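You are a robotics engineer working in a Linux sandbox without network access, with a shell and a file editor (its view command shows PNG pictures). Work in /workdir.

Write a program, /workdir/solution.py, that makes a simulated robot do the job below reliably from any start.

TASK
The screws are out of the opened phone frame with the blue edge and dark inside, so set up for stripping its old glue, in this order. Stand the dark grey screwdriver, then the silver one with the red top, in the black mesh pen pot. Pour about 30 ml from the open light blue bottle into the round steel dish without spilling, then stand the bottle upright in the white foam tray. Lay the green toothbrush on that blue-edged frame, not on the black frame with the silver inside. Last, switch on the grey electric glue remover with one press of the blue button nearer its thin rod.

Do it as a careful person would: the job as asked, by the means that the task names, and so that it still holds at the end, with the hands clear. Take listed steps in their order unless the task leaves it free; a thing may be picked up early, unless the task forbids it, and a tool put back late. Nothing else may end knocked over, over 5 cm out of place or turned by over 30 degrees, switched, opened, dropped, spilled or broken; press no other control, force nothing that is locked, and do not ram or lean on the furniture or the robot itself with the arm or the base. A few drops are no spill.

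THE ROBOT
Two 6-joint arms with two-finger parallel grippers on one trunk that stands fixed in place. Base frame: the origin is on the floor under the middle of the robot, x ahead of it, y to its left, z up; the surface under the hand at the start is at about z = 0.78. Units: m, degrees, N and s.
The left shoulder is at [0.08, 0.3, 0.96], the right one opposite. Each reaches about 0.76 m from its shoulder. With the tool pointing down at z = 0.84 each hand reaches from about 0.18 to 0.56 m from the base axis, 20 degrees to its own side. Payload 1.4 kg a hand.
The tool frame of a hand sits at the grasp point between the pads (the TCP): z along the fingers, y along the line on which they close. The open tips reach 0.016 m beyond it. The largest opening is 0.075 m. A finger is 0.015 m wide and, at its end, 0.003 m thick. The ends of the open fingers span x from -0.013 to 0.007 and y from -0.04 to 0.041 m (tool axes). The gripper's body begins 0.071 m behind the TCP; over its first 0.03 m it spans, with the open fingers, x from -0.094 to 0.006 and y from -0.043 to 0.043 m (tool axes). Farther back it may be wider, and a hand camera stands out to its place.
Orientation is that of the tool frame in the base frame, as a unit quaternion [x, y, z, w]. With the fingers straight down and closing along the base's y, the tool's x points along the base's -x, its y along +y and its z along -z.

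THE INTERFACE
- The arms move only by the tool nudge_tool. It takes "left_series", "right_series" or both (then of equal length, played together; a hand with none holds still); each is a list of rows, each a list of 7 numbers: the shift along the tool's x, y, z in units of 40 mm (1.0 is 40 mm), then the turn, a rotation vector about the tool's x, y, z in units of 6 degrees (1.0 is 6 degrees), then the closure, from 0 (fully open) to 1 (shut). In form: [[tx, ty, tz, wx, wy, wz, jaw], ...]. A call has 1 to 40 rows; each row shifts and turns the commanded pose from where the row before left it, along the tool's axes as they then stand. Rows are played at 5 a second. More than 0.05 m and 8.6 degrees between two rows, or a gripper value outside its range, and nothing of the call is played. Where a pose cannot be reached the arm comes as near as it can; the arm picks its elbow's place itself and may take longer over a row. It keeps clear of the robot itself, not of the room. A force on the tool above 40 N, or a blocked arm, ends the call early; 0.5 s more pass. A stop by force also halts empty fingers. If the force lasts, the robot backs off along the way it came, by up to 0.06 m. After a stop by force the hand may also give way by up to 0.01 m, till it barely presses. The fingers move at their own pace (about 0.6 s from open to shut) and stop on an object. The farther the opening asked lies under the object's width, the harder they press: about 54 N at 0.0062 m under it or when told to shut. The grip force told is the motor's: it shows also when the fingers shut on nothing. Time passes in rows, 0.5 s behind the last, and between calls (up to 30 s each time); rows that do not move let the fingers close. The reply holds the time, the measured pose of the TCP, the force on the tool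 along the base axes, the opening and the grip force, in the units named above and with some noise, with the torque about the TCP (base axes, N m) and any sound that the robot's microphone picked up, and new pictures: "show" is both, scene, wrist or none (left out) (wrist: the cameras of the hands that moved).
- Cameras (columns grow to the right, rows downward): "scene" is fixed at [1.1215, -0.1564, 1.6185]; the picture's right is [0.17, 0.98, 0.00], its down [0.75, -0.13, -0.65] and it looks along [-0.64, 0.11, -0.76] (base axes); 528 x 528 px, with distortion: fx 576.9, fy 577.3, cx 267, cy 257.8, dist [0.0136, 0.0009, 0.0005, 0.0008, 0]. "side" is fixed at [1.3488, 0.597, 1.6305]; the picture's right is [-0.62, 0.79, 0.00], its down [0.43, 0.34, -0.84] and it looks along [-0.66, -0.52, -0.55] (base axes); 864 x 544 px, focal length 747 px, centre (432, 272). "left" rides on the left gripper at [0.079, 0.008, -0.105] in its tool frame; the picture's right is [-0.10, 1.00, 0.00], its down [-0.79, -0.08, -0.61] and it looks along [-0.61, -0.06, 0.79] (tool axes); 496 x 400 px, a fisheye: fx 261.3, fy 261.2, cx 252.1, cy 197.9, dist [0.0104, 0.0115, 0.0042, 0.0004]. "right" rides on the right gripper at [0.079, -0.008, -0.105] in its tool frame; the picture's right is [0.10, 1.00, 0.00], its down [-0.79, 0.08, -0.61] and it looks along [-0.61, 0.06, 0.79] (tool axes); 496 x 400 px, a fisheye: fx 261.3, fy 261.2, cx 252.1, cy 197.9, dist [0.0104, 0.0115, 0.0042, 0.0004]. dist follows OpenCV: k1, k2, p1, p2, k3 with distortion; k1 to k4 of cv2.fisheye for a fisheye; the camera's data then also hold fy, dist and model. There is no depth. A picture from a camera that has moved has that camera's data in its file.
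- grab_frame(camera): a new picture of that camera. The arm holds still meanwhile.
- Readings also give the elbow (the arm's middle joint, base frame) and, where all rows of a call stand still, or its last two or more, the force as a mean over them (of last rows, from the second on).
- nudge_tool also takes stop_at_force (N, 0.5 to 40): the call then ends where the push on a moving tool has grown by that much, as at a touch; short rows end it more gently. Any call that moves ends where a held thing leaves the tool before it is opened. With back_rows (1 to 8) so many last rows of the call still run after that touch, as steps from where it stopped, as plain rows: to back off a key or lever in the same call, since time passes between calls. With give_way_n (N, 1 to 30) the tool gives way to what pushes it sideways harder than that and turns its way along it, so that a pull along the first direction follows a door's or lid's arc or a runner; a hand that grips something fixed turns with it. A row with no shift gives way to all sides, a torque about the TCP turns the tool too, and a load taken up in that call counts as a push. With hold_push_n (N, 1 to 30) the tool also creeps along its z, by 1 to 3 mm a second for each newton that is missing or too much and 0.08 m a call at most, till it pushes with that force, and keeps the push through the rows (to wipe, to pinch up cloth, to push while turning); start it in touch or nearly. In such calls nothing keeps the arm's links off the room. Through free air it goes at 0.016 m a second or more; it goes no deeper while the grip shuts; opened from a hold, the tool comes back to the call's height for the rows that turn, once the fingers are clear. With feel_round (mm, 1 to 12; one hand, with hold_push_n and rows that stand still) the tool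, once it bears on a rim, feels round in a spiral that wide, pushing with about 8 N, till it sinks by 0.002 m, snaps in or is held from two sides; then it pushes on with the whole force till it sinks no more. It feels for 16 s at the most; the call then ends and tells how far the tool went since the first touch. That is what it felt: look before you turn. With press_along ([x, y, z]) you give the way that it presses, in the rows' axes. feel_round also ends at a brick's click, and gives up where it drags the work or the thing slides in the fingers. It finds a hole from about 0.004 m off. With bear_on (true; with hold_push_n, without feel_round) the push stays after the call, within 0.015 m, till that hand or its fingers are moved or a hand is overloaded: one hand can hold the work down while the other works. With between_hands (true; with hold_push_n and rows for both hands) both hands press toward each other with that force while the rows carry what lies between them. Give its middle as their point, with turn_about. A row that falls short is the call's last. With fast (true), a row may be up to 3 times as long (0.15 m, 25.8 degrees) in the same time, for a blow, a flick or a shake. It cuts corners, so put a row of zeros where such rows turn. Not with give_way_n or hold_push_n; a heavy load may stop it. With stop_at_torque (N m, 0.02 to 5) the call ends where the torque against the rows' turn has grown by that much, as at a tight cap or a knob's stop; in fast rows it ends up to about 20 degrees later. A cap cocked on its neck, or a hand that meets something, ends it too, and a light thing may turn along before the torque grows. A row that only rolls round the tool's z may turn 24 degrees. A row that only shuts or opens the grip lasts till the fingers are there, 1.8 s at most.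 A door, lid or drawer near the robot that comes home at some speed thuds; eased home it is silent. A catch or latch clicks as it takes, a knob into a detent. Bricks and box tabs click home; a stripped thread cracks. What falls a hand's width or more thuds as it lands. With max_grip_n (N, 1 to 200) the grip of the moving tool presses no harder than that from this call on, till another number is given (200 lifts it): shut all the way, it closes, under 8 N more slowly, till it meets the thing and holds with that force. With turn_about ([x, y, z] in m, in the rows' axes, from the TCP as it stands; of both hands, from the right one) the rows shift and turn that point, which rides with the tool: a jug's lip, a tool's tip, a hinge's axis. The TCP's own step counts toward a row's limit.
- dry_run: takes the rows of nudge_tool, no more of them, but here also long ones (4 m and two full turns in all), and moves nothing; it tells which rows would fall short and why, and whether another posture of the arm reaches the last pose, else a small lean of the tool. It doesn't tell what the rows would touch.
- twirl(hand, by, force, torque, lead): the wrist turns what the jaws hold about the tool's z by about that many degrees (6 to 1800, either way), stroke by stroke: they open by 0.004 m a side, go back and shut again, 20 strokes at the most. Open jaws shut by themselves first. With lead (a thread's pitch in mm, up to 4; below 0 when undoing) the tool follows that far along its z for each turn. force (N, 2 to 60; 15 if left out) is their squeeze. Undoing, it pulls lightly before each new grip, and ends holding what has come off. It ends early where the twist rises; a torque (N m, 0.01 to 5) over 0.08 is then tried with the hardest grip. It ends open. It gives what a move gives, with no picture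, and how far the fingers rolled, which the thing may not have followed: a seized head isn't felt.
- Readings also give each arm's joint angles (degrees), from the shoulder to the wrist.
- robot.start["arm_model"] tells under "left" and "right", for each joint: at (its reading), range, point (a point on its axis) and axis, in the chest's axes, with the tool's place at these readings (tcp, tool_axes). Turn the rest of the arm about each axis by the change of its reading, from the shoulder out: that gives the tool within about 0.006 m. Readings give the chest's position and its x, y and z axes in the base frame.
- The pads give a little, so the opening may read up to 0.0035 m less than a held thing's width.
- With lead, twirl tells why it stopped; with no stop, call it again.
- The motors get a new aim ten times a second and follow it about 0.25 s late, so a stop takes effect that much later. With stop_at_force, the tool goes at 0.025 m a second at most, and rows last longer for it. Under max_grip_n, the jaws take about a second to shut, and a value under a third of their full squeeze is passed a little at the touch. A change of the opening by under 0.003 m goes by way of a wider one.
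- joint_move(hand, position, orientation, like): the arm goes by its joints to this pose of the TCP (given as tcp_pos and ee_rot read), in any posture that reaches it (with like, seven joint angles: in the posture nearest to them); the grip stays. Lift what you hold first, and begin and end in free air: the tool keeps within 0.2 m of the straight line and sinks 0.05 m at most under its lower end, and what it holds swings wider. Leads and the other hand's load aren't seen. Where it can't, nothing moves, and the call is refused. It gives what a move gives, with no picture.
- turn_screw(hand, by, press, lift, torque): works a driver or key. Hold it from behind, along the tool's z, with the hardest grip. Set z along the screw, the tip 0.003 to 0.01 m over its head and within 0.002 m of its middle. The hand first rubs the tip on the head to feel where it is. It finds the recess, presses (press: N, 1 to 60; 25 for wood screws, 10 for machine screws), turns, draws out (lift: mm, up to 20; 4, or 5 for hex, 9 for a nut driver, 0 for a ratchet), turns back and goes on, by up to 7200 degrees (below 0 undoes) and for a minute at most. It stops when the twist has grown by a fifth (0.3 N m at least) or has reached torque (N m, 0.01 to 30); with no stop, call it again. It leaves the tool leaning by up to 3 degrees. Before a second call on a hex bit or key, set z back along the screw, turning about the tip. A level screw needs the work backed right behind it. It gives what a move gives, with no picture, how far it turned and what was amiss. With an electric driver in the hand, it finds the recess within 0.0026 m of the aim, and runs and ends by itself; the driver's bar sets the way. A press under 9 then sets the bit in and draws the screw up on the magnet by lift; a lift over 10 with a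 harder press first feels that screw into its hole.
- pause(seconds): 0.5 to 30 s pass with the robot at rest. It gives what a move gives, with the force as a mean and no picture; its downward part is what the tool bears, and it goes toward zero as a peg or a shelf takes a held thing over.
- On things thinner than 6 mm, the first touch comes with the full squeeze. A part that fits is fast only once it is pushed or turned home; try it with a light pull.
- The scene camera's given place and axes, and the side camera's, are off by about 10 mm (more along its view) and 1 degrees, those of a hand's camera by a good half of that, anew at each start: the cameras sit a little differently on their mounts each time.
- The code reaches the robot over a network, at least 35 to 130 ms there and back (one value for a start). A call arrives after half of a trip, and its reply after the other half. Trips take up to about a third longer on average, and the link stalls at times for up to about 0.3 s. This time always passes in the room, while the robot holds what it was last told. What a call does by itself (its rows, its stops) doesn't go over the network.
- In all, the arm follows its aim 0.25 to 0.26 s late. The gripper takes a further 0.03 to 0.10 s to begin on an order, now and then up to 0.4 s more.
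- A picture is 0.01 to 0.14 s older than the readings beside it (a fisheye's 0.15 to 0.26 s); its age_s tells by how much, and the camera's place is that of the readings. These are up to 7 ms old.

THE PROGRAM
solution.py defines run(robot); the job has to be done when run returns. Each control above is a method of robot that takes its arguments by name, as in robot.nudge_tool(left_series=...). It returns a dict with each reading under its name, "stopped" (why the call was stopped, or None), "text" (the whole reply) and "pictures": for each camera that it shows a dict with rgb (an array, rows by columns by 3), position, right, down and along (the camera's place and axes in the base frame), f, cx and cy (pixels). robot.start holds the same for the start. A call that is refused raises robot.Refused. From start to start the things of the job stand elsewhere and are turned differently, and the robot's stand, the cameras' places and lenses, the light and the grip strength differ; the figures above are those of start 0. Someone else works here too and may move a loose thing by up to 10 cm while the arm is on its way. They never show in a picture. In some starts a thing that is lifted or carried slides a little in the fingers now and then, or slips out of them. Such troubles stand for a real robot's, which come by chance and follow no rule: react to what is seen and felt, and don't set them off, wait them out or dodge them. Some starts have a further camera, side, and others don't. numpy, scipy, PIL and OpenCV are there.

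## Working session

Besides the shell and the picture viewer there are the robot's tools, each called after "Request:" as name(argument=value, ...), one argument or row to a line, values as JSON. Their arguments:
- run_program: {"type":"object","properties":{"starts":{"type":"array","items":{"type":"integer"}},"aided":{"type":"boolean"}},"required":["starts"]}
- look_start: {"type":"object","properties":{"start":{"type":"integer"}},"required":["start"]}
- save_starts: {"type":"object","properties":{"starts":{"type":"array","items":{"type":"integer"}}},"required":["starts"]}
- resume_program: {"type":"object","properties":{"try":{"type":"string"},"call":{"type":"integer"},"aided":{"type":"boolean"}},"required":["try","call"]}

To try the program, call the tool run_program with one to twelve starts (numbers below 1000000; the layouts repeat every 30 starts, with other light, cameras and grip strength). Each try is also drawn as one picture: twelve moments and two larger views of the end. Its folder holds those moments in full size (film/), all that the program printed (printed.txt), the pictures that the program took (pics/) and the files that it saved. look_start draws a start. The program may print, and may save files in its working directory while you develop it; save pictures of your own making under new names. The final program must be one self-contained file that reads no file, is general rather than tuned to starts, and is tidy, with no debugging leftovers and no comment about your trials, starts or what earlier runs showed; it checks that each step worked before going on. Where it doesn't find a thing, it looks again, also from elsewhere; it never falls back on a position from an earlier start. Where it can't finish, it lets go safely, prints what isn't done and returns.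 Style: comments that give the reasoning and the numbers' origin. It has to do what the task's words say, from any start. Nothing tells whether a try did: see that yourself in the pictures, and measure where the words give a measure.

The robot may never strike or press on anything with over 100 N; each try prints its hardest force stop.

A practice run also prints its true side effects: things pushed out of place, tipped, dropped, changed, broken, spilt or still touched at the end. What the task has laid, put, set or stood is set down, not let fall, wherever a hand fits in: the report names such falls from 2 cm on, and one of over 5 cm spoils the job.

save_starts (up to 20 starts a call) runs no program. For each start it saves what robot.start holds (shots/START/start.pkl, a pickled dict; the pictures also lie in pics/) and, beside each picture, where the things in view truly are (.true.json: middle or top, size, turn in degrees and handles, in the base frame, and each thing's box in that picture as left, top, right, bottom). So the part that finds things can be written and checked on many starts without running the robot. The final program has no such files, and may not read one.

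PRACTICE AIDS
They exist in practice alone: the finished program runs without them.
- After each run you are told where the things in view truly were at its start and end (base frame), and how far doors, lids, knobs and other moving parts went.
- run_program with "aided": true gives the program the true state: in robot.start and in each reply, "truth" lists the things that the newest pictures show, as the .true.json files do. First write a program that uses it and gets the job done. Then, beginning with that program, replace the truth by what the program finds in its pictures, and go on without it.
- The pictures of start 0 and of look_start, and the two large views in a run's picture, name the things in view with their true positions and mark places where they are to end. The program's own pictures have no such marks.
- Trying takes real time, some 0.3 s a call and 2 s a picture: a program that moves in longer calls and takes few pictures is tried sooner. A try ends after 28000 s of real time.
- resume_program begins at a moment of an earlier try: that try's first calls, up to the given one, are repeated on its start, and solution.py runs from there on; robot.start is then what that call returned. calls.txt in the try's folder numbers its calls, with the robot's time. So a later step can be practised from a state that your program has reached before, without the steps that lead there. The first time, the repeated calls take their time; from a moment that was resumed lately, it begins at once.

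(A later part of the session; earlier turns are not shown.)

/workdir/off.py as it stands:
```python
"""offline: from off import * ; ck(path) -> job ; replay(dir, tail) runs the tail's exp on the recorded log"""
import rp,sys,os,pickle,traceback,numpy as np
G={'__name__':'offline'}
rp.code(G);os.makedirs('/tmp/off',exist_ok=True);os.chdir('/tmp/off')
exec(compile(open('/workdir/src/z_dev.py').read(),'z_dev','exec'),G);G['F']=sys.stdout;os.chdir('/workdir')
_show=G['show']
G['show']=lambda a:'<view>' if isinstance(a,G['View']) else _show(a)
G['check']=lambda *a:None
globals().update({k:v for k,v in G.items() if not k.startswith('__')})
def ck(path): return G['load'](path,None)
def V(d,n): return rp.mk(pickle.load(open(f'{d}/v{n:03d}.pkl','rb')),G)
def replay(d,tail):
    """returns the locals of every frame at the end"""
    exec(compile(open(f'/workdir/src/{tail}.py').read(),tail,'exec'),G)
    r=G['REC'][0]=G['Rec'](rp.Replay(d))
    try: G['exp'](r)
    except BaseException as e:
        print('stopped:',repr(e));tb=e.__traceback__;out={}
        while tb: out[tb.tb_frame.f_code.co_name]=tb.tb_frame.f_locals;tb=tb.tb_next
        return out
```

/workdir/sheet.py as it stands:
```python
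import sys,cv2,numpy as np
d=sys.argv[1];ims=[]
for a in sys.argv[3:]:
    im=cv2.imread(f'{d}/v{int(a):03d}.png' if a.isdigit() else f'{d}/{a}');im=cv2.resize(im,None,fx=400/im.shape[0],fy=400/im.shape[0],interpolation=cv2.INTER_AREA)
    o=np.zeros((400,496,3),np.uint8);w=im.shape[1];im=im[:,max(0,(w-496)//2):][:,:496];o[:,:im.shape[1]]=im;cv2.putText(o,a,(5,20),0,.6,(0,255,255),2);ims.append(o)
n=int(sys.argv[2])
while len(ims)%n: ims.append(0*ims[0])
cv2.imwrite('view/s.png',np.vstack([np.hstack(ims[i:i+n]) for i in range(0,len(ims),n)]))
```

Request:
run_program(
  starts=[45,53,60,62,67,69,80,87],
  aided=true,
)

```text
start 45: the program ran to its end; ended at 895 s after 414 calls; force stops 0; side effects: none; picture: runs/030_start45/film.png
truly, at the start (base frame, m): grey precision screwdriver middle [0.395, -0.163, 0.787], turned 80.0 degrees; pen pot middle [0.296, -0.272, 0.829], turned -20.0 degrees; silver precision screwdriver middle [0.528, -0.158, 0.786], turned 167.0 degrees; alcohol bottle middle [0.252, -0.626, 0.841], turned -44.0 degrees; steel screw dish middle [0.332, -0.573, 0.792], turned -135.0 degrees; foam screen tray top [0.283, -0.735, 0.784], turned -135.0 degrees; cleaning toothbrush middle [0.492, -0.255, 0.786], turned -101.0 degrees; blue phone frame middle [0.224, -0.406, 0.786], turned -169.0 degrees; glue remover power button middle [0.163, -0.471, 0.806], slid to -0.0 (shut 0.0, open 0.002); work mat middle [0.225, -0.424, 0.781], turned -135.0 degrees; earth clip middle [0.314, -0.413, 0.783], turned -117.0 degrees; grey screwdriver swivel top middle [0.385, -0.222, 0.789], turned to -0.0 degrees (shut 0.0, open 360.0); glue remover speed button middle [0.132, -0.443, 0.805], slid to -0.0 (shut 0.0, open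 0.002); electric glue remover middle [0.139, -0.449, 0.793], turned -42.0 degrees; glue remover rod middle [0.216, -0.517, 0.794], turned to 0.0 degrees (shut 0.0, open 360.0); tweezers spring leg middle [0.353, -0.489, 0.785], turned to -0.0 degrees (shut 0.0, open 3.0)
truly, at the end (base frame, m): grey precision screwdriver middle [0.291, -0.269, 0.829], turned 131.0 degrees; pen pot middle [0.296, -0.272, 0.829], turned -20.0 degrees; silver precision screwdriver middle [0.306, -0.266, 0.838], turned 133.0 degrees; alcohol bottle middle [0.3, -0.717, 0.845], turned 4.0 degrees; steel screw dish middle [0.332, -0.573, 0.792], turned -135.0 degrees; foam screen tray top [0.283, -0.735, 0.784], turned -135.0 degrees; cleaning toothbrush middle [0.219, -0.404, 0.795], turned -73.0 degrees; blue phone frame middle [0.223, -0.406, 0.786], turned -168.0 degrees; glue remover power button middle [0.163, -0.471, 0.806], slid to -0.0 (shut 0.0, open 0.002); silver screwdriver swivel top middle [0.331, -0.294, 0.895], turned to -7.4 degrees (shut 0.0, open 360.0); grey screwdriver swivel top middle [0.312, -0.293, 0.879], turned to 7.2 degrees (shut 0.0, open 360.0); work mat middle [0.225, -0.424, 0.781], turned -135.0 degrees; glue remover speed button middle [0.132, -0.443, 0.805], slid to -0.0 (shut 0.0, open 0.002); electric glue remover middle [0.139, -0.449, 0.793], turned -42.0 degrees; glue remover rod middle [0.215, -0.517, 0.794], turned to 54753.0 degrees (shut 0.0, open 360.0); tweezers spring leg middle [0.353, -0.489, 0.785], turned to -0.0 degrees (shut 0.0, open 3.0)
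truly, parts that move: glue remover power button slides from 0 (shut) to 2 (open) mm: -0 at the start, -0 to 1.5 on the way, -0 at the end; grey screwdriver swivel top turns from 0 (shut) to 360 (open) degrees: -0 at the start, -0 to 8.6 on the way, 7.2 at the end; glue remover speed button slides from 0 (shut) to 2 (open) mm: -0 at the start, -0 to -0 on the way, -0 at the end; glue remover rod turns from 0 (shut) to 360 (open) degrees: 0 at the start, 0 to 54753 on the way, 54753 at the end; tweezers spring leg turns from 0 (shut) to 3 (open) degrees: -0 at the start, -0 to -0 on the way, -0 at the end; screen heater dial turns from 0 (shut) to 180 (open) degrees: 0 at the start, 0 to 0 on the way, 0 at the end; screen heater switch turns from -9 (shut) to 9 (open) degrees: -9 at the start, -9 to -9 on the way, -9 at the end; silver screwdriver swivel top turns from 0 (shut) to 360 (open) degrees: -0 at the start, -8.3 to -0 on the way, -7.4 at the end
Could not pour 30 ml into the steel dish: the right arm did not finish its move (held back).
The dish holds about 28 ml.
Could not switch on the glue remover: the glue remover is no longer where it was.
Done: get to know the bench
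Done: find the things
Done: stand the dark grey screwdriver in the pen pot
Done: stand the silver screwdriver in the pen pot
Done: pour 30 ml into the steel dish
Done: stand the bottle in the foam tray
Done: lay the toothbrush on the blue-edged frame
Done: switch on the glue remover

start 53: the program ran to its end; ended at 618 s after 292 calls; force stops 0; side effects: none; picture: runs/030_start53/film.png
truly, at the start (base frame, m): grey precision screwdriver middle [0.4, 0.245, 0.787], turned 17.0 degrees; pen pot middle [0.4, 0.157, 0.829], turned 101.0 degrees; silver precision screwdriver middle [0.486, 0.362, 0.786], turned -148.0 degrees; alcohol bottle middle [0.595, -0.338, 0.841], turned -134.0 degrees; steel screw dish middle [0.64, -0.07, 0.792], turned -90.0 degrees; foam screen tray top [0.72, -0.22, 0.784], turned -90.0 degrees; cleaning toothbrush middle [0.528, 0.268, 0.786], turned -56.0 degrees; blue phone frame middle [0.448, -0.03, 0.786], turned -123.0 degrees; glue remover power button middle [0.454, -0.121, 0.807], slid to -0.0 (shut 0.0, open 0.002); grey screwdriver swivel top middle [0.343, 0.229, 0.788], turned to -0.0 degrees (shut 0.0, open 360.0); black phone frame middle [0.433, -0.294, 0.784], turned -90.0 degrees; contact cleaner can middle [0.446, -0.397, 0.896], turned 154.0 degrees; screen glue tube middle [0.517, 0.416, 0.79], turned -138.0 degrees; silver screwdriver swivel top middle [0.544, 0.397, 0.789], turned to -0.0 degrees (shut 0.0, open 360.0); contact cleaner spray button middle [0.446, -0.397, 1.021], slid to -0.0 (shut 0.0, open 0.002); glue remover speed button middle [0.413, -0.123, 0.807], slid to -0.0 (shut 0.0, open 0.002)
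truly, at the end (base frame, m): grey precision screwdriver middle [0.395, 0.153, 0.829], turned -139.0 degrees; pen pot middle [0.4, 0.157, 0.829], turned 100.0 degrees; silver precision screwdriver middle [0.394, 0.179, 0.841], turned -158.0 degrees; alcohol bottle middle [0.725, -0.192, 0.845], turned -104.0 degrees; steel screw dish middle [0.64, -0.07, 0.792], turned -90.0 degrees; foam screen tray top [0.72, -0.22, 0.784], turned -90.0 degrees; cleaning toothbrush middle [0.448, -0.03, 0.795], turned -28.0 degrees; blue phone frame middle [0.448, -0.03, 0.786], turned -123.0 degrees; glue remover power button middle [0.454, -0.121, 0.807], slid to -0.0 (shut 0.0, open 0.002); contact cleaner spray button middle [0.446, -0.397, 1.021], slid to -0.0 (shut 0.0, open 0.002); silver screwdriver swivel top middle [0.424, 0.191, 0.901], turned to -6.8 degrees (shut 0.0, open 360.0); contact cleaner can middle [0.446, -0.397, 0.896], turned 154.0 degrees; grey screwdriver swivel top middle [0.42, 0.174, 0.878], turned to -2.7 degrees (shut 0.0, open 360.0); black phone frame middle [0.433, -0.294, 0.784], turned -90.0 degrees; glue remover speed button middle [0.413, -0.123, 0.807], slid to -0.0 (shut 0.0, open 0.002); electric glue remover middle [0.421, -0.122, 0.794], turned 3.0 degrees
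truly, parts that move: glue remover power button slides from 0 (shut) to 2 (open) mm: -0 at the start, -0 to 1.4 on the way, -0 at the end; grey screwdriver swivel top turns from 0 (shut) to 360 (open) degrees: -0 at the start, -2.7 to -0 on the way, -2.7 at the end; silver screwdriver swivel top turns from 0 (shut) to 360 (open) degrees: -0 at the start, -6.8 to -0 on the way, -6.8 at the end; contact cleaner spray button slides from 0 (shut) to 2 (open) mm: -0 at the start, -0 to -0 on the way, -0 at the end; glue remover speed button slides from 0 (shut) to 2 (open) mm: -0 at the start, -0 to -0 on the way, -0 at the end; screen heater dial turns from 0 (shut) to 180 (open) degrees: 0 at the start, 0 to 0 on the way, 0 at the end; screen heater switch turns from -9 (shut) to 9 (open) degrees: -9 at the start, -9 to -9 on the way, -9 at the end; tweezers spring leg turns from 0 (shut) to 3 (open) degrees: -0 at the start, -0 to -0 on the way, -0 at the end
The dish holds about 29 ml.
Could not stand the bottle in the foam tray: the light blue bottle is not to be seen at the white foam tray.
Could not lay the toothbrush on the blue-edged frame: the left arm did not finish its move (held back).
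Done: get to know the bench
Done: find the things
Done: stand the dark grey screwdriver in the pen pot
Done: stand the silver screwdriver in the pen pot
Done: pour 30 ml into the steel dish
Done: stand the bottle in the foam tray
Done: lay the toothbrush on the blue-edged frame
Done: switch on the glue remover

start 60: the program ran to its end; ended at 593 s after 300 calls; force stops 0; side effects: none; picture: runs/030_start60/film.png
truly, at the start (base frame, m): grey precision screwdriver middle [0.395, 0.164, 0.787], turned 125.0 degrees; pen pot middle [0.47, 0.026, 0.829], turned 82.0 degrees; silver precision screwdriver middle [0.486, 0.262, 0.786], turned -148.0 degrees; alcohol bottle middle [0.619, -0.291, 0.841], turned -57.0 degrees; steel screw dish middle [0.64, -0.17, 0.792], turned -90.0 degrees; foam screen tray top [0.72, -0.32, 0.784], turned -90.0 degrees; cleaning toothbrush middle [0.528, 0.168, 0.786], turned -56.0 degrees; blue phone frame middle [0.448, -0.13, 0.786], turned -123.0 degrees; glue remover power button middle [0.454, -0.221, 0.807], slid to -0.0 (shut 0.0, open 0.002); glue remover speed button middle [0.413, -0.223, 0.807], slid to -0.0 (shut 0.0, open 0.002); electric glue remover middle [0.421, -0.223, 0.794], turned 3.0 degrees; black phone frame middle [0.433, -0.394, 0.784], turned -90.0 degrees; screen glue tube middle [0.517, 0.316, 0.79], turned -138.0 degrees; phone middle [0.445, 0.41, 0.784], turned -82.0 degrees; peeled screen film middle [0.511, -0.313, 0.78], its own corners [[0.436, -0.267, 0.78], [0.428, -0.333, 0.78], [0.588, -0.365, 0.78], [0.591, -0.293, 0.781]], 100% lying open; silver screwdriver swivel top middle [0.544, 0.297, 0.789], turned to -0.0 degrees (shut 0.0, open 360.0)
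truly, at the end (base frame, m): grey precision screwdriver middle [0.468, 0.023, 0.829], turned 174.0 degrees; pen pot middle [0.474, 0.026, 0.829], turned 80.0 degrees; silver precision screwdriver middle [0.478, 0.038, 0.838], turned 170.0 degrees; alcohol bottle middle [0.719, -0.293, 0.845], turned -64.0 degrees; steel screw dish middle [0.64, -0.17, 0.792], turned -90.0 degrees; foam screen tray top [0.72, -0.32, 0.784], turned -90.0 degrees; cleaning toothbrush middle [0.451, -0.134, 0.795], turned -39.0 degrees; blue phone frame middle [0.448, -0.13, 0.786], turned -123.0 degrees; glue remover power button middle [0.454, -0.221, 0.807], slid to -0.0 (shut 0.0, open 0.002); contact cleaner spray button middle [0.446, -0.497, 1.021], slid to -0.0 (shut 0.0, open 0.002); contact cleaner can middle [0.446, -0.497, 0.896], turned 154.0 degrees; glue remover speed button middle [0.413, -0.223, 0.807], slid to -0.0 (shut 0.0, open 0.002); electric glue remover middle [0.421, -0.222, 0.794], turned 3.0 degrees; black phone frame middle [0.433, -0.394, 0.784], turned -90.0 degrees; phone middle [0.445, 0.41, 0.784], turned -82.0 degrees; screen glue tube middle [0.515, 0.318, 0.79], turned -139.0 degrees
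truly, parts that move: glue remover power button slides from 0 (shut) to 2 (open) mm: -0 at the start, -0 to 1.4 on the way, -0 at the end; glue remover speed button slides from 0 (shut) to 2 (open) mm: -0 at the start, -0 to -0 on the way, -0 at the end; silver screwdriver swivel top turns from 0 (shut) to 360 (open) degrees: -0 at the start, -2.8 to -0 on the way, -2.4 at the end; glue remover rod turns from 0 (shut) to 360 (open) degrees: 0 at the start, 0 to 22474 on the way, 22474 at the end; contact cleaner spray button slides from 0 (shut) to 2 (open) mm: -0 at the start, -0 to -0 on the way, -0 at the end; grey screwdriver swivel top turns from 0 (shut) to 360 (open) degrees: -0 at the start, -0.3 to 1.5 on the way, -0.3 at the end; screen heater dial turns from 0 (shut) to 180 (open) degrees: 0 at the start, 0 to 0 on the way, 0 at the end; screen heater switch turns from -9 (shut) to 9 (open) degrees: -9 at the start, -9 to -9 on the way, -9 at the end
The dish holds about 30 ml.
Done: get to know the bench
Done: find the things
Done: stand the dark grey screwdriver in the pen pot
Done: stand the silver screwdriver in the pen pot
Done: pour 30 ml into the steel dish
Done: stand the bottle in the foam tray
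Done: lay the toothbrush on the blue-edged frame
Done: switch on the glue remover

start 62: the program ran to its end; ended at 664 s after 302 calls; force stops 0; side effects: none; picture: runs/030_start62/film.png
truly, at the start (base frame, m): grey precision screwdriver middle [0.395, 0.214, 0.787], turned 125.0 degrees; pen pot middle [0.47, 0.071, 0.829], turned -109.0 degrees; silver precision screwdriver middle [0.486, 0.312, 0.786], turned -148.0 degrees; alcohol bottle middle [0.64, -0.262, 0.841], turned -87.0 degrees; steel screw dish middle [0.64, -0.12, 0.792], turned -90.0 degrees; foam screen tray top [0.72, -0.27, 0.784], turned -90.0 degrees; cleaning toothbrush middle [0.528, 0.218, 0.786], turned -56.0 degrees; blue phone frame middle [0.448, -0.08, 0.786], turned -123.0 degrees; glue remover power button middle [0.454, -0.171, 0.807], slid to -0.0 (shut 0.0, open 0.002); black phone frame middle [0.433, -0.344, 0.784], turned -90.0 degrees; glue remover speed button middle [0.413, -0.173, 0.807], slid to -0.0 (shut 0.0, open 0.002); contact cleaner can middle [0.446, -0.447, 0.896], turned 154.0 degrees; electric glue remover middle [0.421, -0.173, 0.794], turned 3.0 degrees; peeled screen film middle [0.511, -0.263, 0.78], its own corners [[0.436, -0.217, 0.78], [0.428, -0.283, 0.78], [0.588, -0.315, 0.78], [0.591, -0.243, 0.781]], 100% lying open; grey screwdriver swivel top middle [0.429, 0.165, 0.789], turned to -0.0 degrees (shut 0.0, open 360.0); screen glue tube middle [0.517, 0.366, 0.79], turned -138.0 degrees
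truly, at the end (base frame, m): grey precision screwdriver middle [0.473, 0.078, 0.829], turned 123.0 degrees; pen pot middle [0.473, 0.07, 0.829], turned -111.0 degrees; silver precision screwdriver middle [0.463, 0.059, 0.838], turned 133.0 degrees; alcohol bottle middle [0.718, -0.244, 0.845], turned -143.0 degrees; steel screw dish middle [0.64, -0.12, 0.792], turned -90.0 degrees; foam screen tray top [0.72, -0.27, 0.784], turned -90.0 degrees; cleaning toothbrush middle [0.446, -0.08, 0.795], turned -28.0 degrees; blue phone frame middle [0.448, -0.08, 0.786], turned -123.0 degrees; glue remover power button middle [0.454, -0.171, 0.807], slid to -0.0 (shut 0.0, open 0.002); contact cleaner spray button middle [0.446, -0.447, 1.021], slid to -0.0 (shut 0.0, open 0.002); contact cleaner can middle [0.446, -0.447, 0.896], turned 154.0 degrees; glue remover speed button middle [0.413, -0.173, 0.807], slid to -0.0 (shut 0.0, open 0.002); black phone frame middle [0.433, -0.344, 0.784], turned -90.0 degrees; electric glue remover middle [0.421, -0.172, 0.794], turned 3.0 degrees; peeled screen film middle [0.511, -0.263, 0.78], its own corners [[0.436, -0.217, 0.78], [0.428, -0.283, 0.78], [0.588, -0.315, 0.78], [0.591, -0.243, 0.781]], 100% lying open; phone middle [0.445, 0.46, 0.784], turned -82.0 degrees
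truly, parts that move: glue remover power button slides from 0 (shut) to 2 (open) mm: -0 at the start, -0 to 1.2 on the way, -0 at the end; glue remover speed button slides from 0 (shut) to 2 (open) mm: -0 at the start, -0 to -0 on the way, -0 at the end; grey screwdriver swivel top turns from 0 (shut) to 360 (open) degrees: -0 at the start, -0.8 to 0.7 on the way, 0.7 at the end; glue remover rod turns from 0 (shut) to 360 (open) degrees: 0 at the start, 0 to 27822.9 on the way, 27822.9 at the end; contact cleaner spray button slides from 0 (shut) to 2 (open) mm: -0 at the start, -0 to -0 on the way, -0 at the end; tweezers spring leg turns from 0 (shut) to 3 (open) degrees: -0 at the start, -0 to -0 on the way, -0 at the end; screen heater dial turns from 0 (shut) to 180 (open) degrees: 0 at the start, 0 to 0 on the way, 0 at the end; silver screwdriver swivel top turns from 0 (shut) to 360 (open) degrees: -0 at the start, -4.7 to -0 on the way, -4.7 at the end
The dish holds about 32 ml.
Done: get to know the bench
Done: find the things
Done: stand the dark grey screwdriver in the pen pot
Done: stand the silver screwdriver in the pen pot
Done: pour 30 ml into the steel dish
Done: stand the bottle in the foam tray
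Done: lay the toothbrush on the blue-edged frame
Done: switch on the glue remover

start 67: the program ran to its end; ended at 1216 s after 521 calls; force stops 0; side effects: cleaner tipped; cleaner on the floor; cleaner was pushed out of place; cleaner was dropped, not set down; picture: runs/030_start67/film.png
truly, at the start (base frame, m): grey precision screwdriver middle [0.395, 0.164, 0.787], turned 125.0 degrees; pen pot middle [0.384, 0.047, 0.829], turned 98.0 degrees; silver precision screwdriver middle [0.486, 0.262, 0.786], turned -148.0 degrees; alcohol bottle middle [0.631, -0.287, 0.841], turned -166.0 degrees; steel screw dish middle [0.64, -0.17, 0.792], turned -90.0 degrees; foam screen tray top [0.72, -0.32, 0.784], turned -90.0 degrees; cleaning toothbrush middle [0.528, 0.168, 0.786], turned -56.0 degrees; blue phone frame middle [0.448, -0.13, 0.786], turned -123.0 degrees; glue remover power button middle [0.454, -0.221, 0.807], slid to -0.0 (shut 0.0, open 0.002); glue remover speed button middle [0.413, -0.223, 0.807], slid to -0.0 (shut 0.0, open 0.002); electric glue remover middle [0.421, -0.223, 0.794], turned 3.0 degrees; black phone frame middle [0.433, -0.394, 0.784], turned -90.0 degrees; screen glue tube middle [0.517, 0.316, 0.79], turned -138.0 degrees; peeled screen film middle [0.511, -0.313, 0.78], its own corners [[0.436, -0.267, 0.78], [0.428, -0.333, 0.78], [0.588, -0.365, 0.78], [0.591, -0.293, 0.781]], 100% lying open; phone middle [0.445, 0.41, 0.784], turned -82.0 degrees; glue remover rod middle [0.524, -0.217, 0.794], turned to 0.0 degrees (shut 0.0, open 360.0)
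truly, at the end (base frame, m): grey precision screwdriver middle [0.394, 0.049, 0.832], turned -176.0 degrees; pen pot middle [0.385, 0.047, 0.829], turned 98.0 degrees; silver precision screwdriver middle [0.393, 0.063, 0.845], turned 156.0 degrees; alcohol bottle middle [0.719, -0.343, 0.845], turned -111.0 degrees; steel screw dish middle [0.64, -0.17, 0.792], turned -90.0 degrees; foam screen tray top [0.72, -0.32, 0.784], turned -90.0 degrees; cleaning toothbrush middle [0.429, -0.12, 0.795], turned -29.0 degrees; blue phone frame middle [0.448, -0.13, 0.786], turned -123.0 degrees; glue remover power button middle [0.454, -0.221, 0.807], slid to -0.0 (shut 0.0, open 0.002); glue remover speed button middle [0.413, -0.223, 0.807], slid to -0.0 (shut 0.0, open 0.002); silver screwdriver swivel top middle [0.414, 0.053, 0.909], turned to -5.5 degrees (shut 0.0, open 360.0); electric glue remover middle [0.421, -0.222, 0.794], turned 3.0 degrees; grey screwdriver swivel top middle [0.42, 0.051, 0.886], turned to -2.0 degrees (shut 0.0, open 360.0); black phone frame middle [0.433, -0.394, 0.784], turned -90.0 degrees; phone middle [0.445, 0.41, 0.784], turned -82.0 degrees; screen glue tube middle [0.517, 0.316, 0.79], turned -138.0 degrees
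truly, parts that move: glue remover power button slides from 0 (shut) to 2 (open) mm: -0 at the start, -0 to 1.5 on the way, -0 at the end; glue remover speed button slides from 0 (shut) to 2 (open) mm: -0 at the start, -0 to -0 on the way, -0 at the end; glue remover rod turns from 0 (shut) to 360 (open) degrees: 0 at the start, 0 to 30775.9 on the way, 30775.9 at the end; contact cleaner spray button slides from 0 (shut) to 2 (open) mm: -0 at the start, -0 to -0 on the way, -0 at the end; grey screwdriver swivel top turns from 0 (shut) to 360 (open) degrees: -0 at the start, -2.6 to 1.3 on the way, -2 at the end; silver screwdriver swivel top turns from 0 (shut) to 360 (open) degrees: -0 at the start, -5.6 to -0 on the way, -5.5 at the end; screen heater dial turns from 0 (shut) to 180 (open) degrees: 0 at the start, 0 to 0 on the way, 0 at the end; screen heater switch turns from -9 (shut) to 9 (open) degrees: -9 at the start, -9 to -9 on the way, -9 at the end
The dish holds about 31 ml.
Done: get to know the bench
Done: find the things
Done: stand the dark grey screwdriver in the pen pot
Done: stand the silver screwdriver in the pen pot
Done: pour 30 ml into the steel dish
Done: stand the bottle in the foam tray
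Done: lay the toothbrush on the blue-edged frame
Done: switch on the glue remover

start 69: the program ran to its end; ended at 673 s after 324 calls; force stops 0; side effects: none; picture: runs/030_start69/film.png
truly, at the start (base frame, m): grey precision screwdriver middle [0.395, 0.214, 0.787], turned 125.0 degrees; pen pot middle [0.458, 0.067, 0.829], turned 65.0 degrees; silver precision screwdriver middle [0.486, 0.312, 0.786], turned -148.0 degrees; alcohol bottle middle [0.589, -0.369, 0.841], turned -174.0 degrees; steel screw dish middle [0.601, -0.137, 0.792], turned -91.0 degrees; foam screen tray top [0.72, -0.27, 0.784], turned -90.0 degrees; cleaning toothbrush middle [0.528, 0.218, 0.786], turned -56.0 degrees; blue phone frame middle [0.448, -0.08, 0.786], turned -123.0 degrees; glue remover power button middle [0.454, -0.171, 0.807], slid to -0.0 (shut 0.0, open 0.002); black phone frame middle [0.433, -0.344, 0.784], turned -90.0 degrees; glue remover speed button middle [0.413, -0.173, 0.807], slid to -0.0 (shut 0.0, open 0.002); contact cleaner can middle [0.446, -0.447, 0.896], turned 154.0 degrees; electric glue remover middle [0.421, -0.172, 0.794], turned 3.0 degrees; peeled screen film middle [0.511, -0.263, 0.78], its own corners [[0.436, -0.217, 0.78], [0.428, -0.283, 0.78], [0.588, -0.315, 0.78], [0.591, -0.243, 0.781]], 100% lying open; screen glue tube middle [0.517, 0.366, 0.79], turned -138.0 degrees; grey screwdriver swivel top middle [0.429, 0.165, 0.789], turned to -0.0 degrees (shut 0.0, open 360.0)
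truly, at the end (base frame, m): grey precision screwdriver middle [0.454, 0.067, 0.829], turned -179.0 degrees; pen pot middle [0.46, 0.066, 0.829], turned 64.0 degrees; silver precision screwdriver middle [0.461, 0.081, 0.838], turned -177.0 degrees; alcohol bottle middle [0.721, -0.289, 0.845], turned -168.0 degrees; steel screw dish middle [0.601, -0.137, 0.792], turned -91.0 degrees; foam screen tray top [0.72, -0.27, 0.784], turned -90.0 degrees; cleaning toothbrush middle [0.451, -0.081, 0.795], turned -35.0 degrees; blue phone frame middle [0.448, -0.08, 0.786], turned -123.0 degrees; glue remover power button middle [0.454, -0.171, 0.807], slid to -0.0 (shut 0.0, open 0.002); contact cleaner spray button middle [0.446, -0.447, 1.021], slid to -0.0 (shut 0.0, open 0.002); contact cleaner can middle [0.446, -0.447, 0.896], turned 154.0 degrees; glue remover speed button middle [0.413, -0.173, 0.807], slid to -0.0 (shut 0.0, open 0.002); black phone frame middle [0.433, -0.344, 0.784], turned -90.0 degrees; electric glue remover middle [0.421, -0.172, 0.794], turned 3.0 degrees; silver screwdriver swivel top middle [0.498, 0.082, 0.896], turned to -1.0 degrees (shut 0.0, open 360.0); grey screwdriver swivel top middle [0.486, 0.068, 0.879], turned to -3.1 degrees (shut 0.0, open 360.0)
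truly, parts that move: glue remover power button slides from 0 (shut) to 2 (open) mm: -0 at the start, -0 to 1.4 on the way, -0 at the end; glue remover speed button slides from 0 (shut) to 2 (open) mm: -0 at the start, -0 to -0 on the way, -0 at the end; grey screwdriver swivel top turns from 0 (shut) to 360 (open) degrees: -0 at the start, -3.1 to -0 on the way, -3.1 at the end; glue remover rod turns from 0 (shut) to 360 (open) degrees: -0.1 at the start, -0.1 to 26209.9 on the way, 26209.9 at the end; contact cleaner spray button slides from 0 (shut) to 2 (open) mm: -0 at the start, -0 to -0 on the way, -0 at the end; screen heater dial turns from 0 (shut) to 180 (open) degrees: 0 at the start, 0 to 0 on the way, 0 at the end; silver screwdriver swivel top turns from 0 (shut) to 360 (open) degrees: -0 at the start, -1.1 to -0 on the way, -1 at the end; tweezers spring leg turns from 0 (shut) to 3 (open) degrees: -0 at the start, -0 to -0 on the way, -0 at the end
Could not pour 30 ml into the steel dish: the light blue bottle is no longer where it was.
The dish holds about 30 ml.
Done: get to know the bench
Done: find the things
Done: stand the dark grey screwdriver in the pen pot
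Done: stand the silver screwdriver in the pen pot
Done: pour 30 ml into the steel dish
Done: stand the bottle in the foam tray
Done: lay the toothbrush on the blue-edged frame
Done: switch on the glue remover

start 80: the program ran to its end; ended at 734 s after 348 calls; force stops 0; side effects: none; picture: runs/030_start80/film.png
truly, at the start (base frame, m): grey precision screwdriver middle [0.395, 0.214, 0.787], turned 125.0 degrees; pen pot middle [0.4, 0.084, 0.829], turned -160.0 degrees; silver precision screwdriver middle [0.486, 0.312, 0.786], turned -148.0 degrees; alcohol bottle middle [0.631, -0.271, 0.841], turned 60.0 degrees; steel screw dish middle [0.64, -0.12, 0.792], turned -90.0 degrees; foam screen tray top [0.72, -0.27, 0.784], turned -90.0 degrees; cleaning toothbrush middle [0.528, 0.218, 0.786], turned -56.0 degrees; blue phone frame middle [0.448, -0.08, 0.786], turned -123.0 degrees; glue remover power button middle [0.454, -0.171, 0.807], slid to -0.0 (shut 0.0, open 0.002); black phone frame middle [0.433, -0.344, 0.784], turned -90.0 degrees; contact cleaner can middle [0.446, -0.447, 0.896], turned 154.0 degrees; glue remover speed button middle [0.413, -0.173, 0.807], slid to -0.0 (shut 0.0, open 0.002); peeled screen film middle [0.511, -0.263, 0.78], its own corners [[0.436, -0.217, 0.78], [0.428, -0.283, 0.78], [0.588, -0.315, 0.78], [0.591, -0.243, 0.781]], 100% lying open; electric glue remover middle [0.421, -0.173, 0.794], turned 3.0 degrees; screen glue tube middle [0.517, 0.366, 0.79], turned -138.0 degrees; grey screwdriver swivel top middle [0.429, 0.165, 0.789], turned to -0.0 degrees (shut 0.0, open 360.0)
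truly, at the end (base frame, m): grey precision screwdriver middle [0.41, 0.083, 0.832], turned 179.0 degrees; pen pot middle [0.4, 0.084, 0.829], turned -160.0 degrees; silver precision screwdriver middle [0.402, 0.091, 0.837], turned -170.0 degrees; alcohol bottle middle [0.721, -0.246, 0.845], turned 81.0 degrees; steel screw dish middle [0.64, -0.12, 0.792], turned -90.0 degrees; foam screen tray top [0.72, -0.27, 0.784], turned -90.0 degrees; cleaning toothbrush middle [0.45, -0.084, 0.795], turned -28.0 degrees; blue phone frame middle [0.448, -0.08, 0.786], turned -123.0 degrees; glue remover power button middle [0.454, -0.171, 0.807], slid to -0.0 (shut 0.0, open 0.002); contact cleaner spray button middle [0.446, -0.447, 1.021], slid to -0.0 (shut 0.0, open 0.002); contact cleaner can middle [0.446, -0.447, 0.896], turned 154.0 degrees; silver screwdriver swivel top middle [0.439, 0.098, 0.894], turned to -4.2 degrees (shut 0.0, open 360.0); grey screwdriver swivel top middle [0.435, 0.083, 0.886], turned to 2.0 degrees (shut 0.0, open 360.0); glue remover speed button middle [0.413, -0.173, 0.807], slid to -0.0 (shut 0.0, open 0.002); black phone frame middle [0.433, -0.344, 0.784], turned -90.0 degrees; electric glue remover middle [0.421, -0.172, 0.794], turned 3.0 degrees
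truly, parts that move: glue remover power button slides from 0 (shut) to 2 (open) mm: -0 at the start, -0 to 1.5 on the way, -0 at the end; glue remover speed button slides from 0 (shut) to 2 (open) mm: -0 at the start, -0 to -0 on the way, -0 at the end; grey screwdriver swivel top turns from 0 (shut) to 360 (open) degrees: -0 at the start, -3.3 to 2 on the way, 2 at the end; contact cleaner spray button slides from 0 (shut) to 2 (open) mm: -0 at the start, -0 to -0 on the way, -0 at the end; glue remover rod turns from 0 (shut) to 360 (open) degrees: 0 at the start, 0 to 30461.6 on the way, 30461.6 at the end; screen heater dial turns from 0 (shut) to 180 (open) degrees: 0 at the start, 0 to 0 on the way, 0 at the end; silver screwdriver swivel top turns from 0 (shut) to 360 (open) degrees: -0 at the start, -4.5 to -0 on the way, -4.2 at the end; tweezers spring leg turns from 0 (shut) to 3 (open) degrees: -0 at the start, -0 to -0 on the way, -0 at the end
The dish holds about 34 ml.
Done: get to know the bench
Done: find the things
Done: stand the dark grey screwdriver in the pen pot
Done: stand the silver screwdriver in the pen pot
Done: pour 30 ml into the steel dish
Done: stand the bottle in the foam tray
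Done: lay the toothbrush on the blue-edged frame
Done: switch on the glue remover

start 87: the program ran to its end; ended at 595 s after 293 calls; force stops 0; side effects: none; picture: runs/030_start87/film.png
truly, at the start (base frame, m): grey precision screwdriver middle [0.399, 0.187, 0.787], turned -20.0 degrees; pen pot middle [0.48, 0.07, 0.829], turned -90.0 degrees; silver precision screwdriver middle [0.486, 0.312, 0.786], turned -148.0 degrees; alcohol bottle middle [0.634, -0.262, 0.841], turned 97.0 degrees; steel screw dish middle [0.64, -0.12, 0.792], turned -90.0 degrees; foam screen tray top [0.72, -0.27, 0.784], turned -90.0 degrees; cleaning toothbrush middle [0.528, 0.218, 0.786], turned -56.0 degrees; blue phone frame middle [0.448, -0.08, 0.786], turned -123.0 degrees; glue remover power button middle [0.454, -0.171, 0.807], slid to -0.0 (shut 0.0, open 0.002); black phone frame middle [0.433, -0.344, 0.784], turned -90.0 degrees; grey screwdriver swivel top middle [0.343, 0.207, 0.788], turned to -0.3 degrees (shut 0.0, open 360.0); glue remover speed button middle [0.413, -0.173, 0.807], slid to -0.0 (shut 0.0, open 0.002); contact cleaner can middle [0.446, -0.447, 0.896], turned 154.0 degrees; electric glue remover middle [0.421, -0.173, 0.794], turned 3.0 degrees; peeled screen film middle [0.511, -0.263, 0.78], its own corners [[0.436, -0.217, 0.78], [0.428, -0.283, 0.78], [0.588, -0.315, 0.78], [0.591, -0.243, 0.781]], 100% lying open; screen glue tube middle [0.517, 0.366, 0.79], turned -138.0 degrees
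truly, at the end (base frame, m): grey precision screwdriver middle [0.492, 0.078, 0.834], turned -154.0 degrees; pen pot middle [0.481, 0.07, 0.829], turned -90.0 degrees; silver precision screwdriver middle [0.48, 0.068, 0.837], turned 147.0 degrees; alcohol bottle middle [0.719, -0.244, 0.845], turned 118.0 degrees; steel screw dish middle [0.64, -0.12, 0.792], turned -90.0 degrees; foam screen tray top [0.72, -0.27, 0.784], turned -90.0 degrees; cleaning toothbrush middle [0.449, -0.08, 0.795], turned -26.0 degrees; blue phone frame middle [0.448, -0.08, 0.786], turned -123.0 degrees; glue remover power button middle [0.454, -0.171, 0.807], slid to -0.0 (shut 0.0, open 0.002); contact cleaner spray button middle [0.446, -0.447, 1.021], slid to -0.0 (shut 0.0, open 0.002); contact cleaner can middle [0.446, -0.447, 0.896], turned 154.0 degrees; glue remover speed button middle [0.413, -0.173, 0.807], slid to -0.0 (shut 0.0, open 0.002); black phone frame middle [0.433, -0.344, 0.784], turned -90.0 degrees; electric glue remover middle [0.421, -0.172, 0.794], turned 3.0 degrees; grey screwdriver swivel top middle [0.513, 0.088, 0.889], turned to 1.1 degrees (shut 0.0, open 360.0); phone middle [0.445, 0.46, 0.784], turned -82.0 degrees
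truly, parts that move: glue remover power button slides from 0 (shut) to 2 (open) mm: -0 at the start, -0 to 1.5 on the way, -0 at the end; grey screwdriver swivel top turns from 0 (shut) to 360 (open) degrees: -0.3 at the start, -0.3 to 1.2 on the way, 1.1 at the end; glue remover speed button slides from 0 (shut) to 2 (open) mm: -0 at the start, -0 to -0 on the way, -0 at the end; glue remover rod turns from 0 (shut) to 360 (open) degrees: 0 at the start, 0 to 28919.1 on the way, 28919.1 at the end; contact cleaner spray button slides from 0 (shut) to 2 (open) mm: -0 at the start, -0 to -0 on the way, -0 at the end; tweezers spring leg turns from 0 (shut) to 3 (open) degrees: -0 at the start, -0 to -0 on the way, -0 at the end; silver screwdriver swivel top turns from 0 (shut) to 360 (open) degrees: -0 at the start, -0.7 to -0 on the way, -0.2 at the end; screen heater dial turns from 0 (shut) to 180 (open) degrees: 0 at the start, 0 to 0 on the way, 0 at the end
The dish holds about 29 ml.
Done: get to know the bench
Done: find the things
Done: stand the dark grey screwdriver in the pen pot
Done: stand the silver screwdriver in the pen pot
Done: pour 30 ml into the steel dish
Done: stand the bottle in the foam tray
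Done: lay the toothbrush on the blue-edged frame
Done: switch on the glue remover
```

```bash
cd /workdir; grep -n 'contact cleaner\|thud\|SETBACK\|checkpoint\|tie' runs/030_start67/out.txt | cut -c1-200 | head -30
```

```text
1:   [tie] (-5.3 8.1 0.0 |-2) [[-0.0, 2.0], [-4.0, 3.0], [-4.0, 1.0], [-4.0, 1.0], [17.0, -11.0], [-5.0, 3.0]]
2:== checkpoint 2 call 35 rss 394
123:== checkpoint 3 call 196 rss 472
142:   [truth] contact cleaner can [0.446, -0.497, 0.896] -> [0.347, -0.623, 0.815] -2.0 96 call 241
143:   [call 242] None {'heard': 'thud'}
144:   [call 243] None {'heard': 'thud'}
186:== checkpoint 4 call 335 rss 516
264:== checkpoint 5 call 425 rss 516
275:== checkpoint 6 call 440 rss 516
298:== checkpoint 7 call 489 rss 516
```

View /workdir/runs/030_start67/film.png

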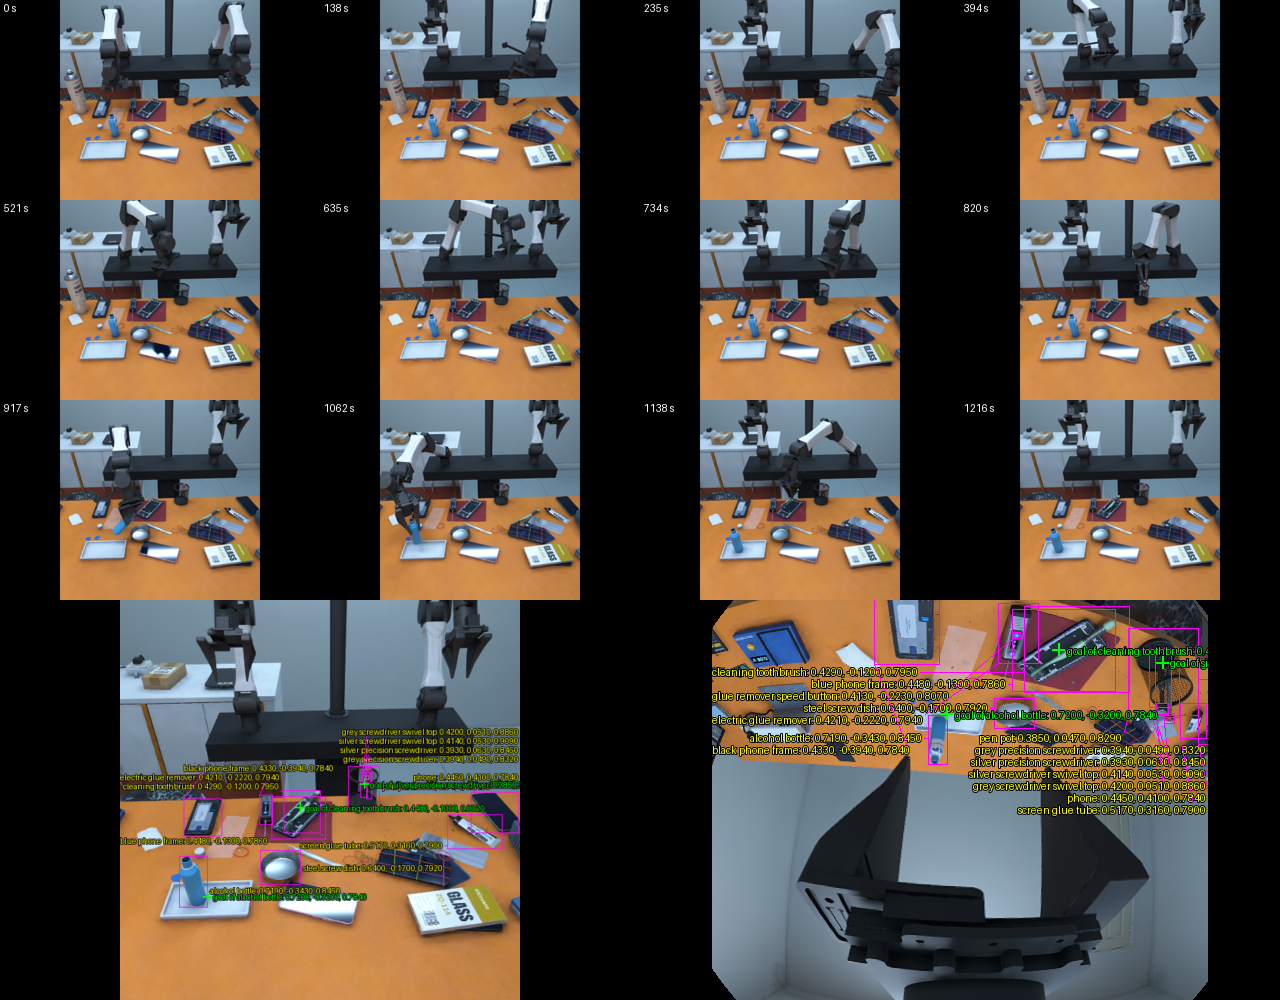

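```bash
cd /workdir && grep -v held runs/030_start67/out.txt | cut -c1-150 | sed -n '2,150p' | awk 'NR<42 || (NR>100 && NR<140)'
```

```text
== checkpoint 2 call 35 rss 394
  39   58  286 locate pen pot 0.7892 (383.5 41.0 780.0 |0) <v001 right> <v002 right>
  40   58  289 moved? pen pot 0.7311 (383.2 40.8 780.0 |0)
  45   62  307 locate pen pot 0.7992 (382.9 41.2 780.0 |0) <v003 left> <v004 left>
  46   62  311 moved? pen pot 0.7391 (380.5 40.9 780.0 |0)
  51   65  327 locate pen pot 0.8207 (382.7 41.1 780.0 |0) <v005 left> <v006 right>
  56   68  346 locate dark grey screwdriver 0.8934 (396.1 157.1 786.8 |124) <v007 left> <v008 left>
  57   71  357 plan dark grey screwdriver left -0.0589 [0.222 0.426 0.96  0.424 0.388 3.059 0.014 0.   ]
  57   71  358 plan dark grey screwdriver right -11.0000 [0.527 0.154 0.867 1.728 0.376 0.024 0.017 0.   ]
  58   73  364 plan dark grey screwdriver left 0.9740 [23.603 -0.024  0.639 -0.064  0.212  3.142  0.017  0.   ]
  58   74  365 plan dark grey screwdriver right 0.8911 [16.72   0.508  0.068 -0.504  0.218 -2.964  0.017  0.   ]
  60   74  370 near pen pot 0.2399 0.5630 0.0028
  61   74  372 hover dark grey screwdriver 0.8763 (399.4 151.1 786.8 |124) 0.0069 <v009 left>
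  65   74  376 down dark grey screwdriver 0.0007 (389.7 166.2 797.2 |124)
  67   74  380 shut dark grey screwdriver 0.0124 <v010 left>
  69   74  384 hold dark grey screwdriver 0.0124 <v011 left> (-3.6 -0.0 14.5 |-0)
  70   74  386 swing 0.0000 0.5073 0.0000 <v012 left> <v013 scene>
  70   75  386 way dark grey screwdriver left 1.3555 [0.404]
  72   75  397 near pen pot 0.2262 0.5635 0.0030
  73   75  399 hold dark grey screwdriver 0.0124 <v014 left> (-3.6 -0.0 14.5 |-0)
  74   75  401 swing -2.0000 0.5017 0.0000 <v015 left> <v016 scene>
  78   75  408 put dark grey screwdriver 0.0007 0.0124 <v017 left>
  86   78  429 locate dark grey screwdriver 0.9589 (409.3 270.5 786.8 |-112) <v018 left> <v019 left>
  87   80  435 plan dark grey screwdriver left 0.9773 [ 0.944 -0.034  0.679 -0.045  0.206 -3.137  0.017  0.   ]
  87   80  435 plan dark grey screwdriver right -11.0000 [ 0.119  0.483  0.366 -1.567  0.252 -2.547  0.012  0.   ]
  89   80  442 hover dark grey screwdriver 0.9633 (409.5 271.6 786.8 |-113) 0.0012 <v020 left>
  94   80  446 down dark grey screwdriver 0.0009 (431.9 323.2 797.3 |-112)
  96   80  450 shut dark grey screwdriver 0.0173 <v021 left>
  98   80  454 hold dark grey screwdriver 0.0173 <v022 left> (56.3 0.0 11.4 |0)
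  99   80  456 swing 0.0000 0.5936 0.0000 <v023 left> <v024 scene>
  99   81  459 way dark grey screwdriver left 1.0180 [-0.002  0.215 -3.142  0.018  0.   ]
 101   81  469 hold dark grey screwdriver 0.0173 <v025 left> (56.3 0.0 11.4 |0)
 102   81  470 swing 6.0000 0.5687 0.0012 <v026 left> <v027 scene>
 103   81  472 there? pen pot 0.5544 0.0069 <v028 left> <v029 scene>
 108   85  497 locate pen pot 0.7775 (383.7 41.5 780.0 |0) <v030 right> <v031 right>
 109   85  501 moved? pen pot 0.6988 (383.1 41.6 780.0 |0)
 113   89  518 locate pen pot 0.7690 (384.3 41.6 780.0 |0) <v032 right> <v033 right>
 114   89  522 moved? pen pot 0.6852 (384.3 41.4 780.0 |0)
 118   93  542 locate pen pot 0.7393 (383.4 42.1 780.0 |0) <v034 right> <v035 right>
 119   94  549 moved? pen pot 0.6481 (383.1 42.5 780.0 |0)
 121   95  560 guess pen pot 0.6366 (567.9 403.9 780.0 |0)
 281  243 1340 locate pen pot 0.7350 (384.0 41.5 780.0 |0) <v087 left> <v088 left>
 282  244 1344 moved? pen pot 0.6549 (406.6 23.7 780.0 |0)
 286  251 1363 locate pen pot 0.7981 (382.4 41.1 780.0 |0) <v089 left> <v090 left>
 287  251 1368 moved? pen pot 0.6114 (398.4 59.0 780.0 |0)
 291  257 1385 locate pen pot 0.7468 (384.2 41.5 780.0 |0) <v091 left> <v092 left>
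 292  258 1389 moved? pen pot 0.6956 (383.9 42.9 780.0 |0)
 296  264 1407 locate pen pot 0.7865 (384.4 41.2 780.0 |0) <v093 left> <v094 left>
 300  268 1426 locate silver screwdriver 0.9613 (547.4 288.7 788.5 |-150) <v095 left> <v096 left>
 301  277 1438 plan silver screwdriver left 0.5295 [ 0.559  0.031  0.683 -0.386  0.206 -2.594  0.021  0.017]
 301  277 1438 plan silver screwdriver right -11.0000 [ 0.53   0.376  0.498 -2.094  0.292 -1.734  0.006  0.004]
 303  277 1448 near pen pot 0.3073 0.5847 0.0031
 304  277 1451 hover silver screwdriver 0.9732 (549.1 288.6 788.5 |-149) 0.0018 <v097 left>
 312  277 1459 down silver screwdriver 0.0009 (525.4 271.5 796.5 |-150)
   [truth] silver precision screwdriver [0.486, 0.262, 0.786] -> [0.488, 0.258, 0.787] -149.0 8 call 313
 314  277 1464 shut silver screwdriver 0.0085 <v098 left>
 316  277 1468 hold silver screwdriver 0.0085 <v099 left> (-27.9 0.0 8.7 |-0)
 317  277 1469 swing 0.0000 0.5630 0.0000 <v100 left> <v101 scene>
 317  283 1474 way silver screwdriver left 0.5205 [-0.446  0.202 -2.68   0.022  0.015]
 320  283 1489 hold silver screwdriver 0.0085 <v102 left> (-27.9 0.0 8.7 |-0)
 321  283 1490 swing 4.0000 0.6324 0.0000 <v103 left> <v104 scene>
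 322  283 1491 there? pen pot 0.5786 0.0028 <v105 left> <v106 scene>
 326  283 1498 put silver screwdriver 0.0006 0.0085 <v107 left>
 327  283 1499 there? pen pot 0.5076 0.0067 <v108 left> <v109 scene>
 333  285 1511 in pot silver screwdriver 0.7371 [0.2   0.469 0.035] (384.9 41.0 780.0 |0) <v110 left>
 335  287 1518 in pot silver screwdriver 0.8684 [0.201 0.414 0.029] (382.8 41.2 780.0 |0) <v111 left>
== checkpoint 4 call 335 rss 516
 340  292 1538 locate steel dish 0.9139 (634.3 -181.3 780.0 |0) <v112 right> <v113 right>
 344  296 1555 locate white foam tray 0.9460 (709.5 -332.6 780.0 |89) <v114 right> <v115 right>
 348  300 1569 locate light blue bottle 0.9136 (625.3 -298.2 780.0 |0) <v116 right> <v117 right>
 349  300 1572 plan light blue bottle left -11.0000 [ 0.154  2.747  0.815  0.069 -0.395  2.821  0.324  0.069 -0.005 -0.192]
 349  303 1575 plan light blue bottle right 0.6974 [ 0.44  -0.39   1.074  0.074  1.915 -0.14   0.263  0.078 -0.019 -0.559]
 351  303 1582 hover light blue bottle 0.9562 (625.7 -298.7 780.0 |0) 0.0007 <v118 right>
 358  303 1587 down light blue bottle 0.0012 (625.9 -299.9 850.6 |158)
 360  303 1591 shut light blue bottle 0.0359 <v119 right>
 362  303 1596 hold light blue bottle 0.0359 <v120 right> (62.4 0.0 32.6 |139)
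 362  304 1596 slide 0.7177 (2.3 0.0 -1.8 |0) -0.5105
 365  304 1605 hold light blue bottle 0.0359 <v121 right> (62.4 0.0 32.6 |139)
 365  304 1605 slide 0.6467 (2.1 0.0 -1.5 |0) 1.9372
 365  304 1605 there? steel dish 0.8718 0.0052 <v122 right>
```

```bash
cd /workdir && sed -n '124,150p' runs/030_start67/out.txt | cut -c1-150; python3 sheet.py runs/030_start67 3 1 2 3 30 34 35; cat > t_map.py <<'EOF'
from off import *
ims=[]
for p in sys.argv[1:]:
    job=ck(p);h=job.room.heights
    im=cv2.applyColorMap((h/.26*255).astype(np.uint8),cv2.COLORMAP_JET)
    im=cv2.resize(im,None,fx=3,fy=3,interpolation=cv2.INTER_NEAREST)
    cv2.putText(im,p[5:],(5,15),0,.5,(255,255,255),1);ims.append(im)
cv2.imwrite('view/m.png',np.vstack(ims))
EOF
python3 t_map.py runs/030_start67/ck_2.pkl runs/030_start67/ck_3.pkl runs/030_start67/ck_4.pkl
```

```text
 200  158  976 locate pen pot 0.7939 (383.2 41.5 780.0 |0) <v063 left> <v064 left>
 201  158  981 moved? pen pot 0.7493 (382.9 43.4 780.0 |0)
 206  163 1001 locate pen pot 0.7876 (383.3 40.8 780.0 |0) <v065 right> <v066 right>
 207  163 1006 moved? pen pot 0.7793 (381.2 39.8 780.0 |0)
 211  169 1028 locate pen pot 0.7732 (383.8 40.8 780.0 |0) <v067 right> <v068 right>
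 212  169 1032 moved? pen pot 0.7063 (383.5 39.8 780.0 |0)
 214  170 1037 guess pen pot 0.6332 (567.3 402.7 780.0 |0)
 218  173 1054 locate pen pot 0.4875 (570.0 401.3 780.0 |0) <v069 left> <v070 left>
 219  174 1057 moved? pen pot 0.6609 (491.6 385.9 780.0 |0)
 223  179 1076 locate pen pot 0.6093 (514.1 412.7 780.0 |0) <v071 left> <v072 left>
 224  179 1080 moved? pen pot 0.7024 (600.9 413.9 780.0 |0)
 228  183 1095 locate pen pot 0.5019 (597.0 409.4 780.0 |0) <v073 left> <v074 left>
 229  183 1098 moved? pen pot 0.6148 (605.6 404.2 780.0 |0)
 229  183 1098 guess pen pot 0.6223 (459.2 -402.1 780.0 |0)
 234  187 1118 locate pen pot 0.5666 (454.1 -406.3 780.0 |0) <v075 right> <v076 right>
 235  188 1123 moved? pen pot 0.6227 (361.8 -408.6 780.0 |0)
 239  192 1141 locate pen pot 0.6127 (443.1 -506.1 780.0 |0) <v077 right> <v078 right>
 240  192 1145 moved? pen pot 0.6250 (442.1 -516.0 780.0 |0)
   [truth] contact cleaner can [0.446, -0.497, 0.896] -> [0.347, -0.623, 0.815] -2.0 96 call 241
   [call 242] None {'heard': 'thud'}
   [call 243] None {'heard': 'thud'}
 244  196 1161 locate pen pot 0.6471 (318.0 -601.8 780.0 |0) <v079 right> <v080 right>
 245  196 1164 moved? pen pot 0.2737 (438.2 -510.4 780.0 |0)
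 260  215 1240 guess pen pot 0.7386 (384.1 41.1 780.0 |0)
 264  221 1262 locate pen pot 0.7696 (384.0 41.7 780.0 |0) <v081 left> <v082 left>
 265  222 1266 moved? pen pot 0.7342 (381.7 43.2 780.0 |0)
 269  229 1287 locate pen pot 0.7163 (427.4 -101.7 780.0 |0) <v083 left> <v084 left>
```

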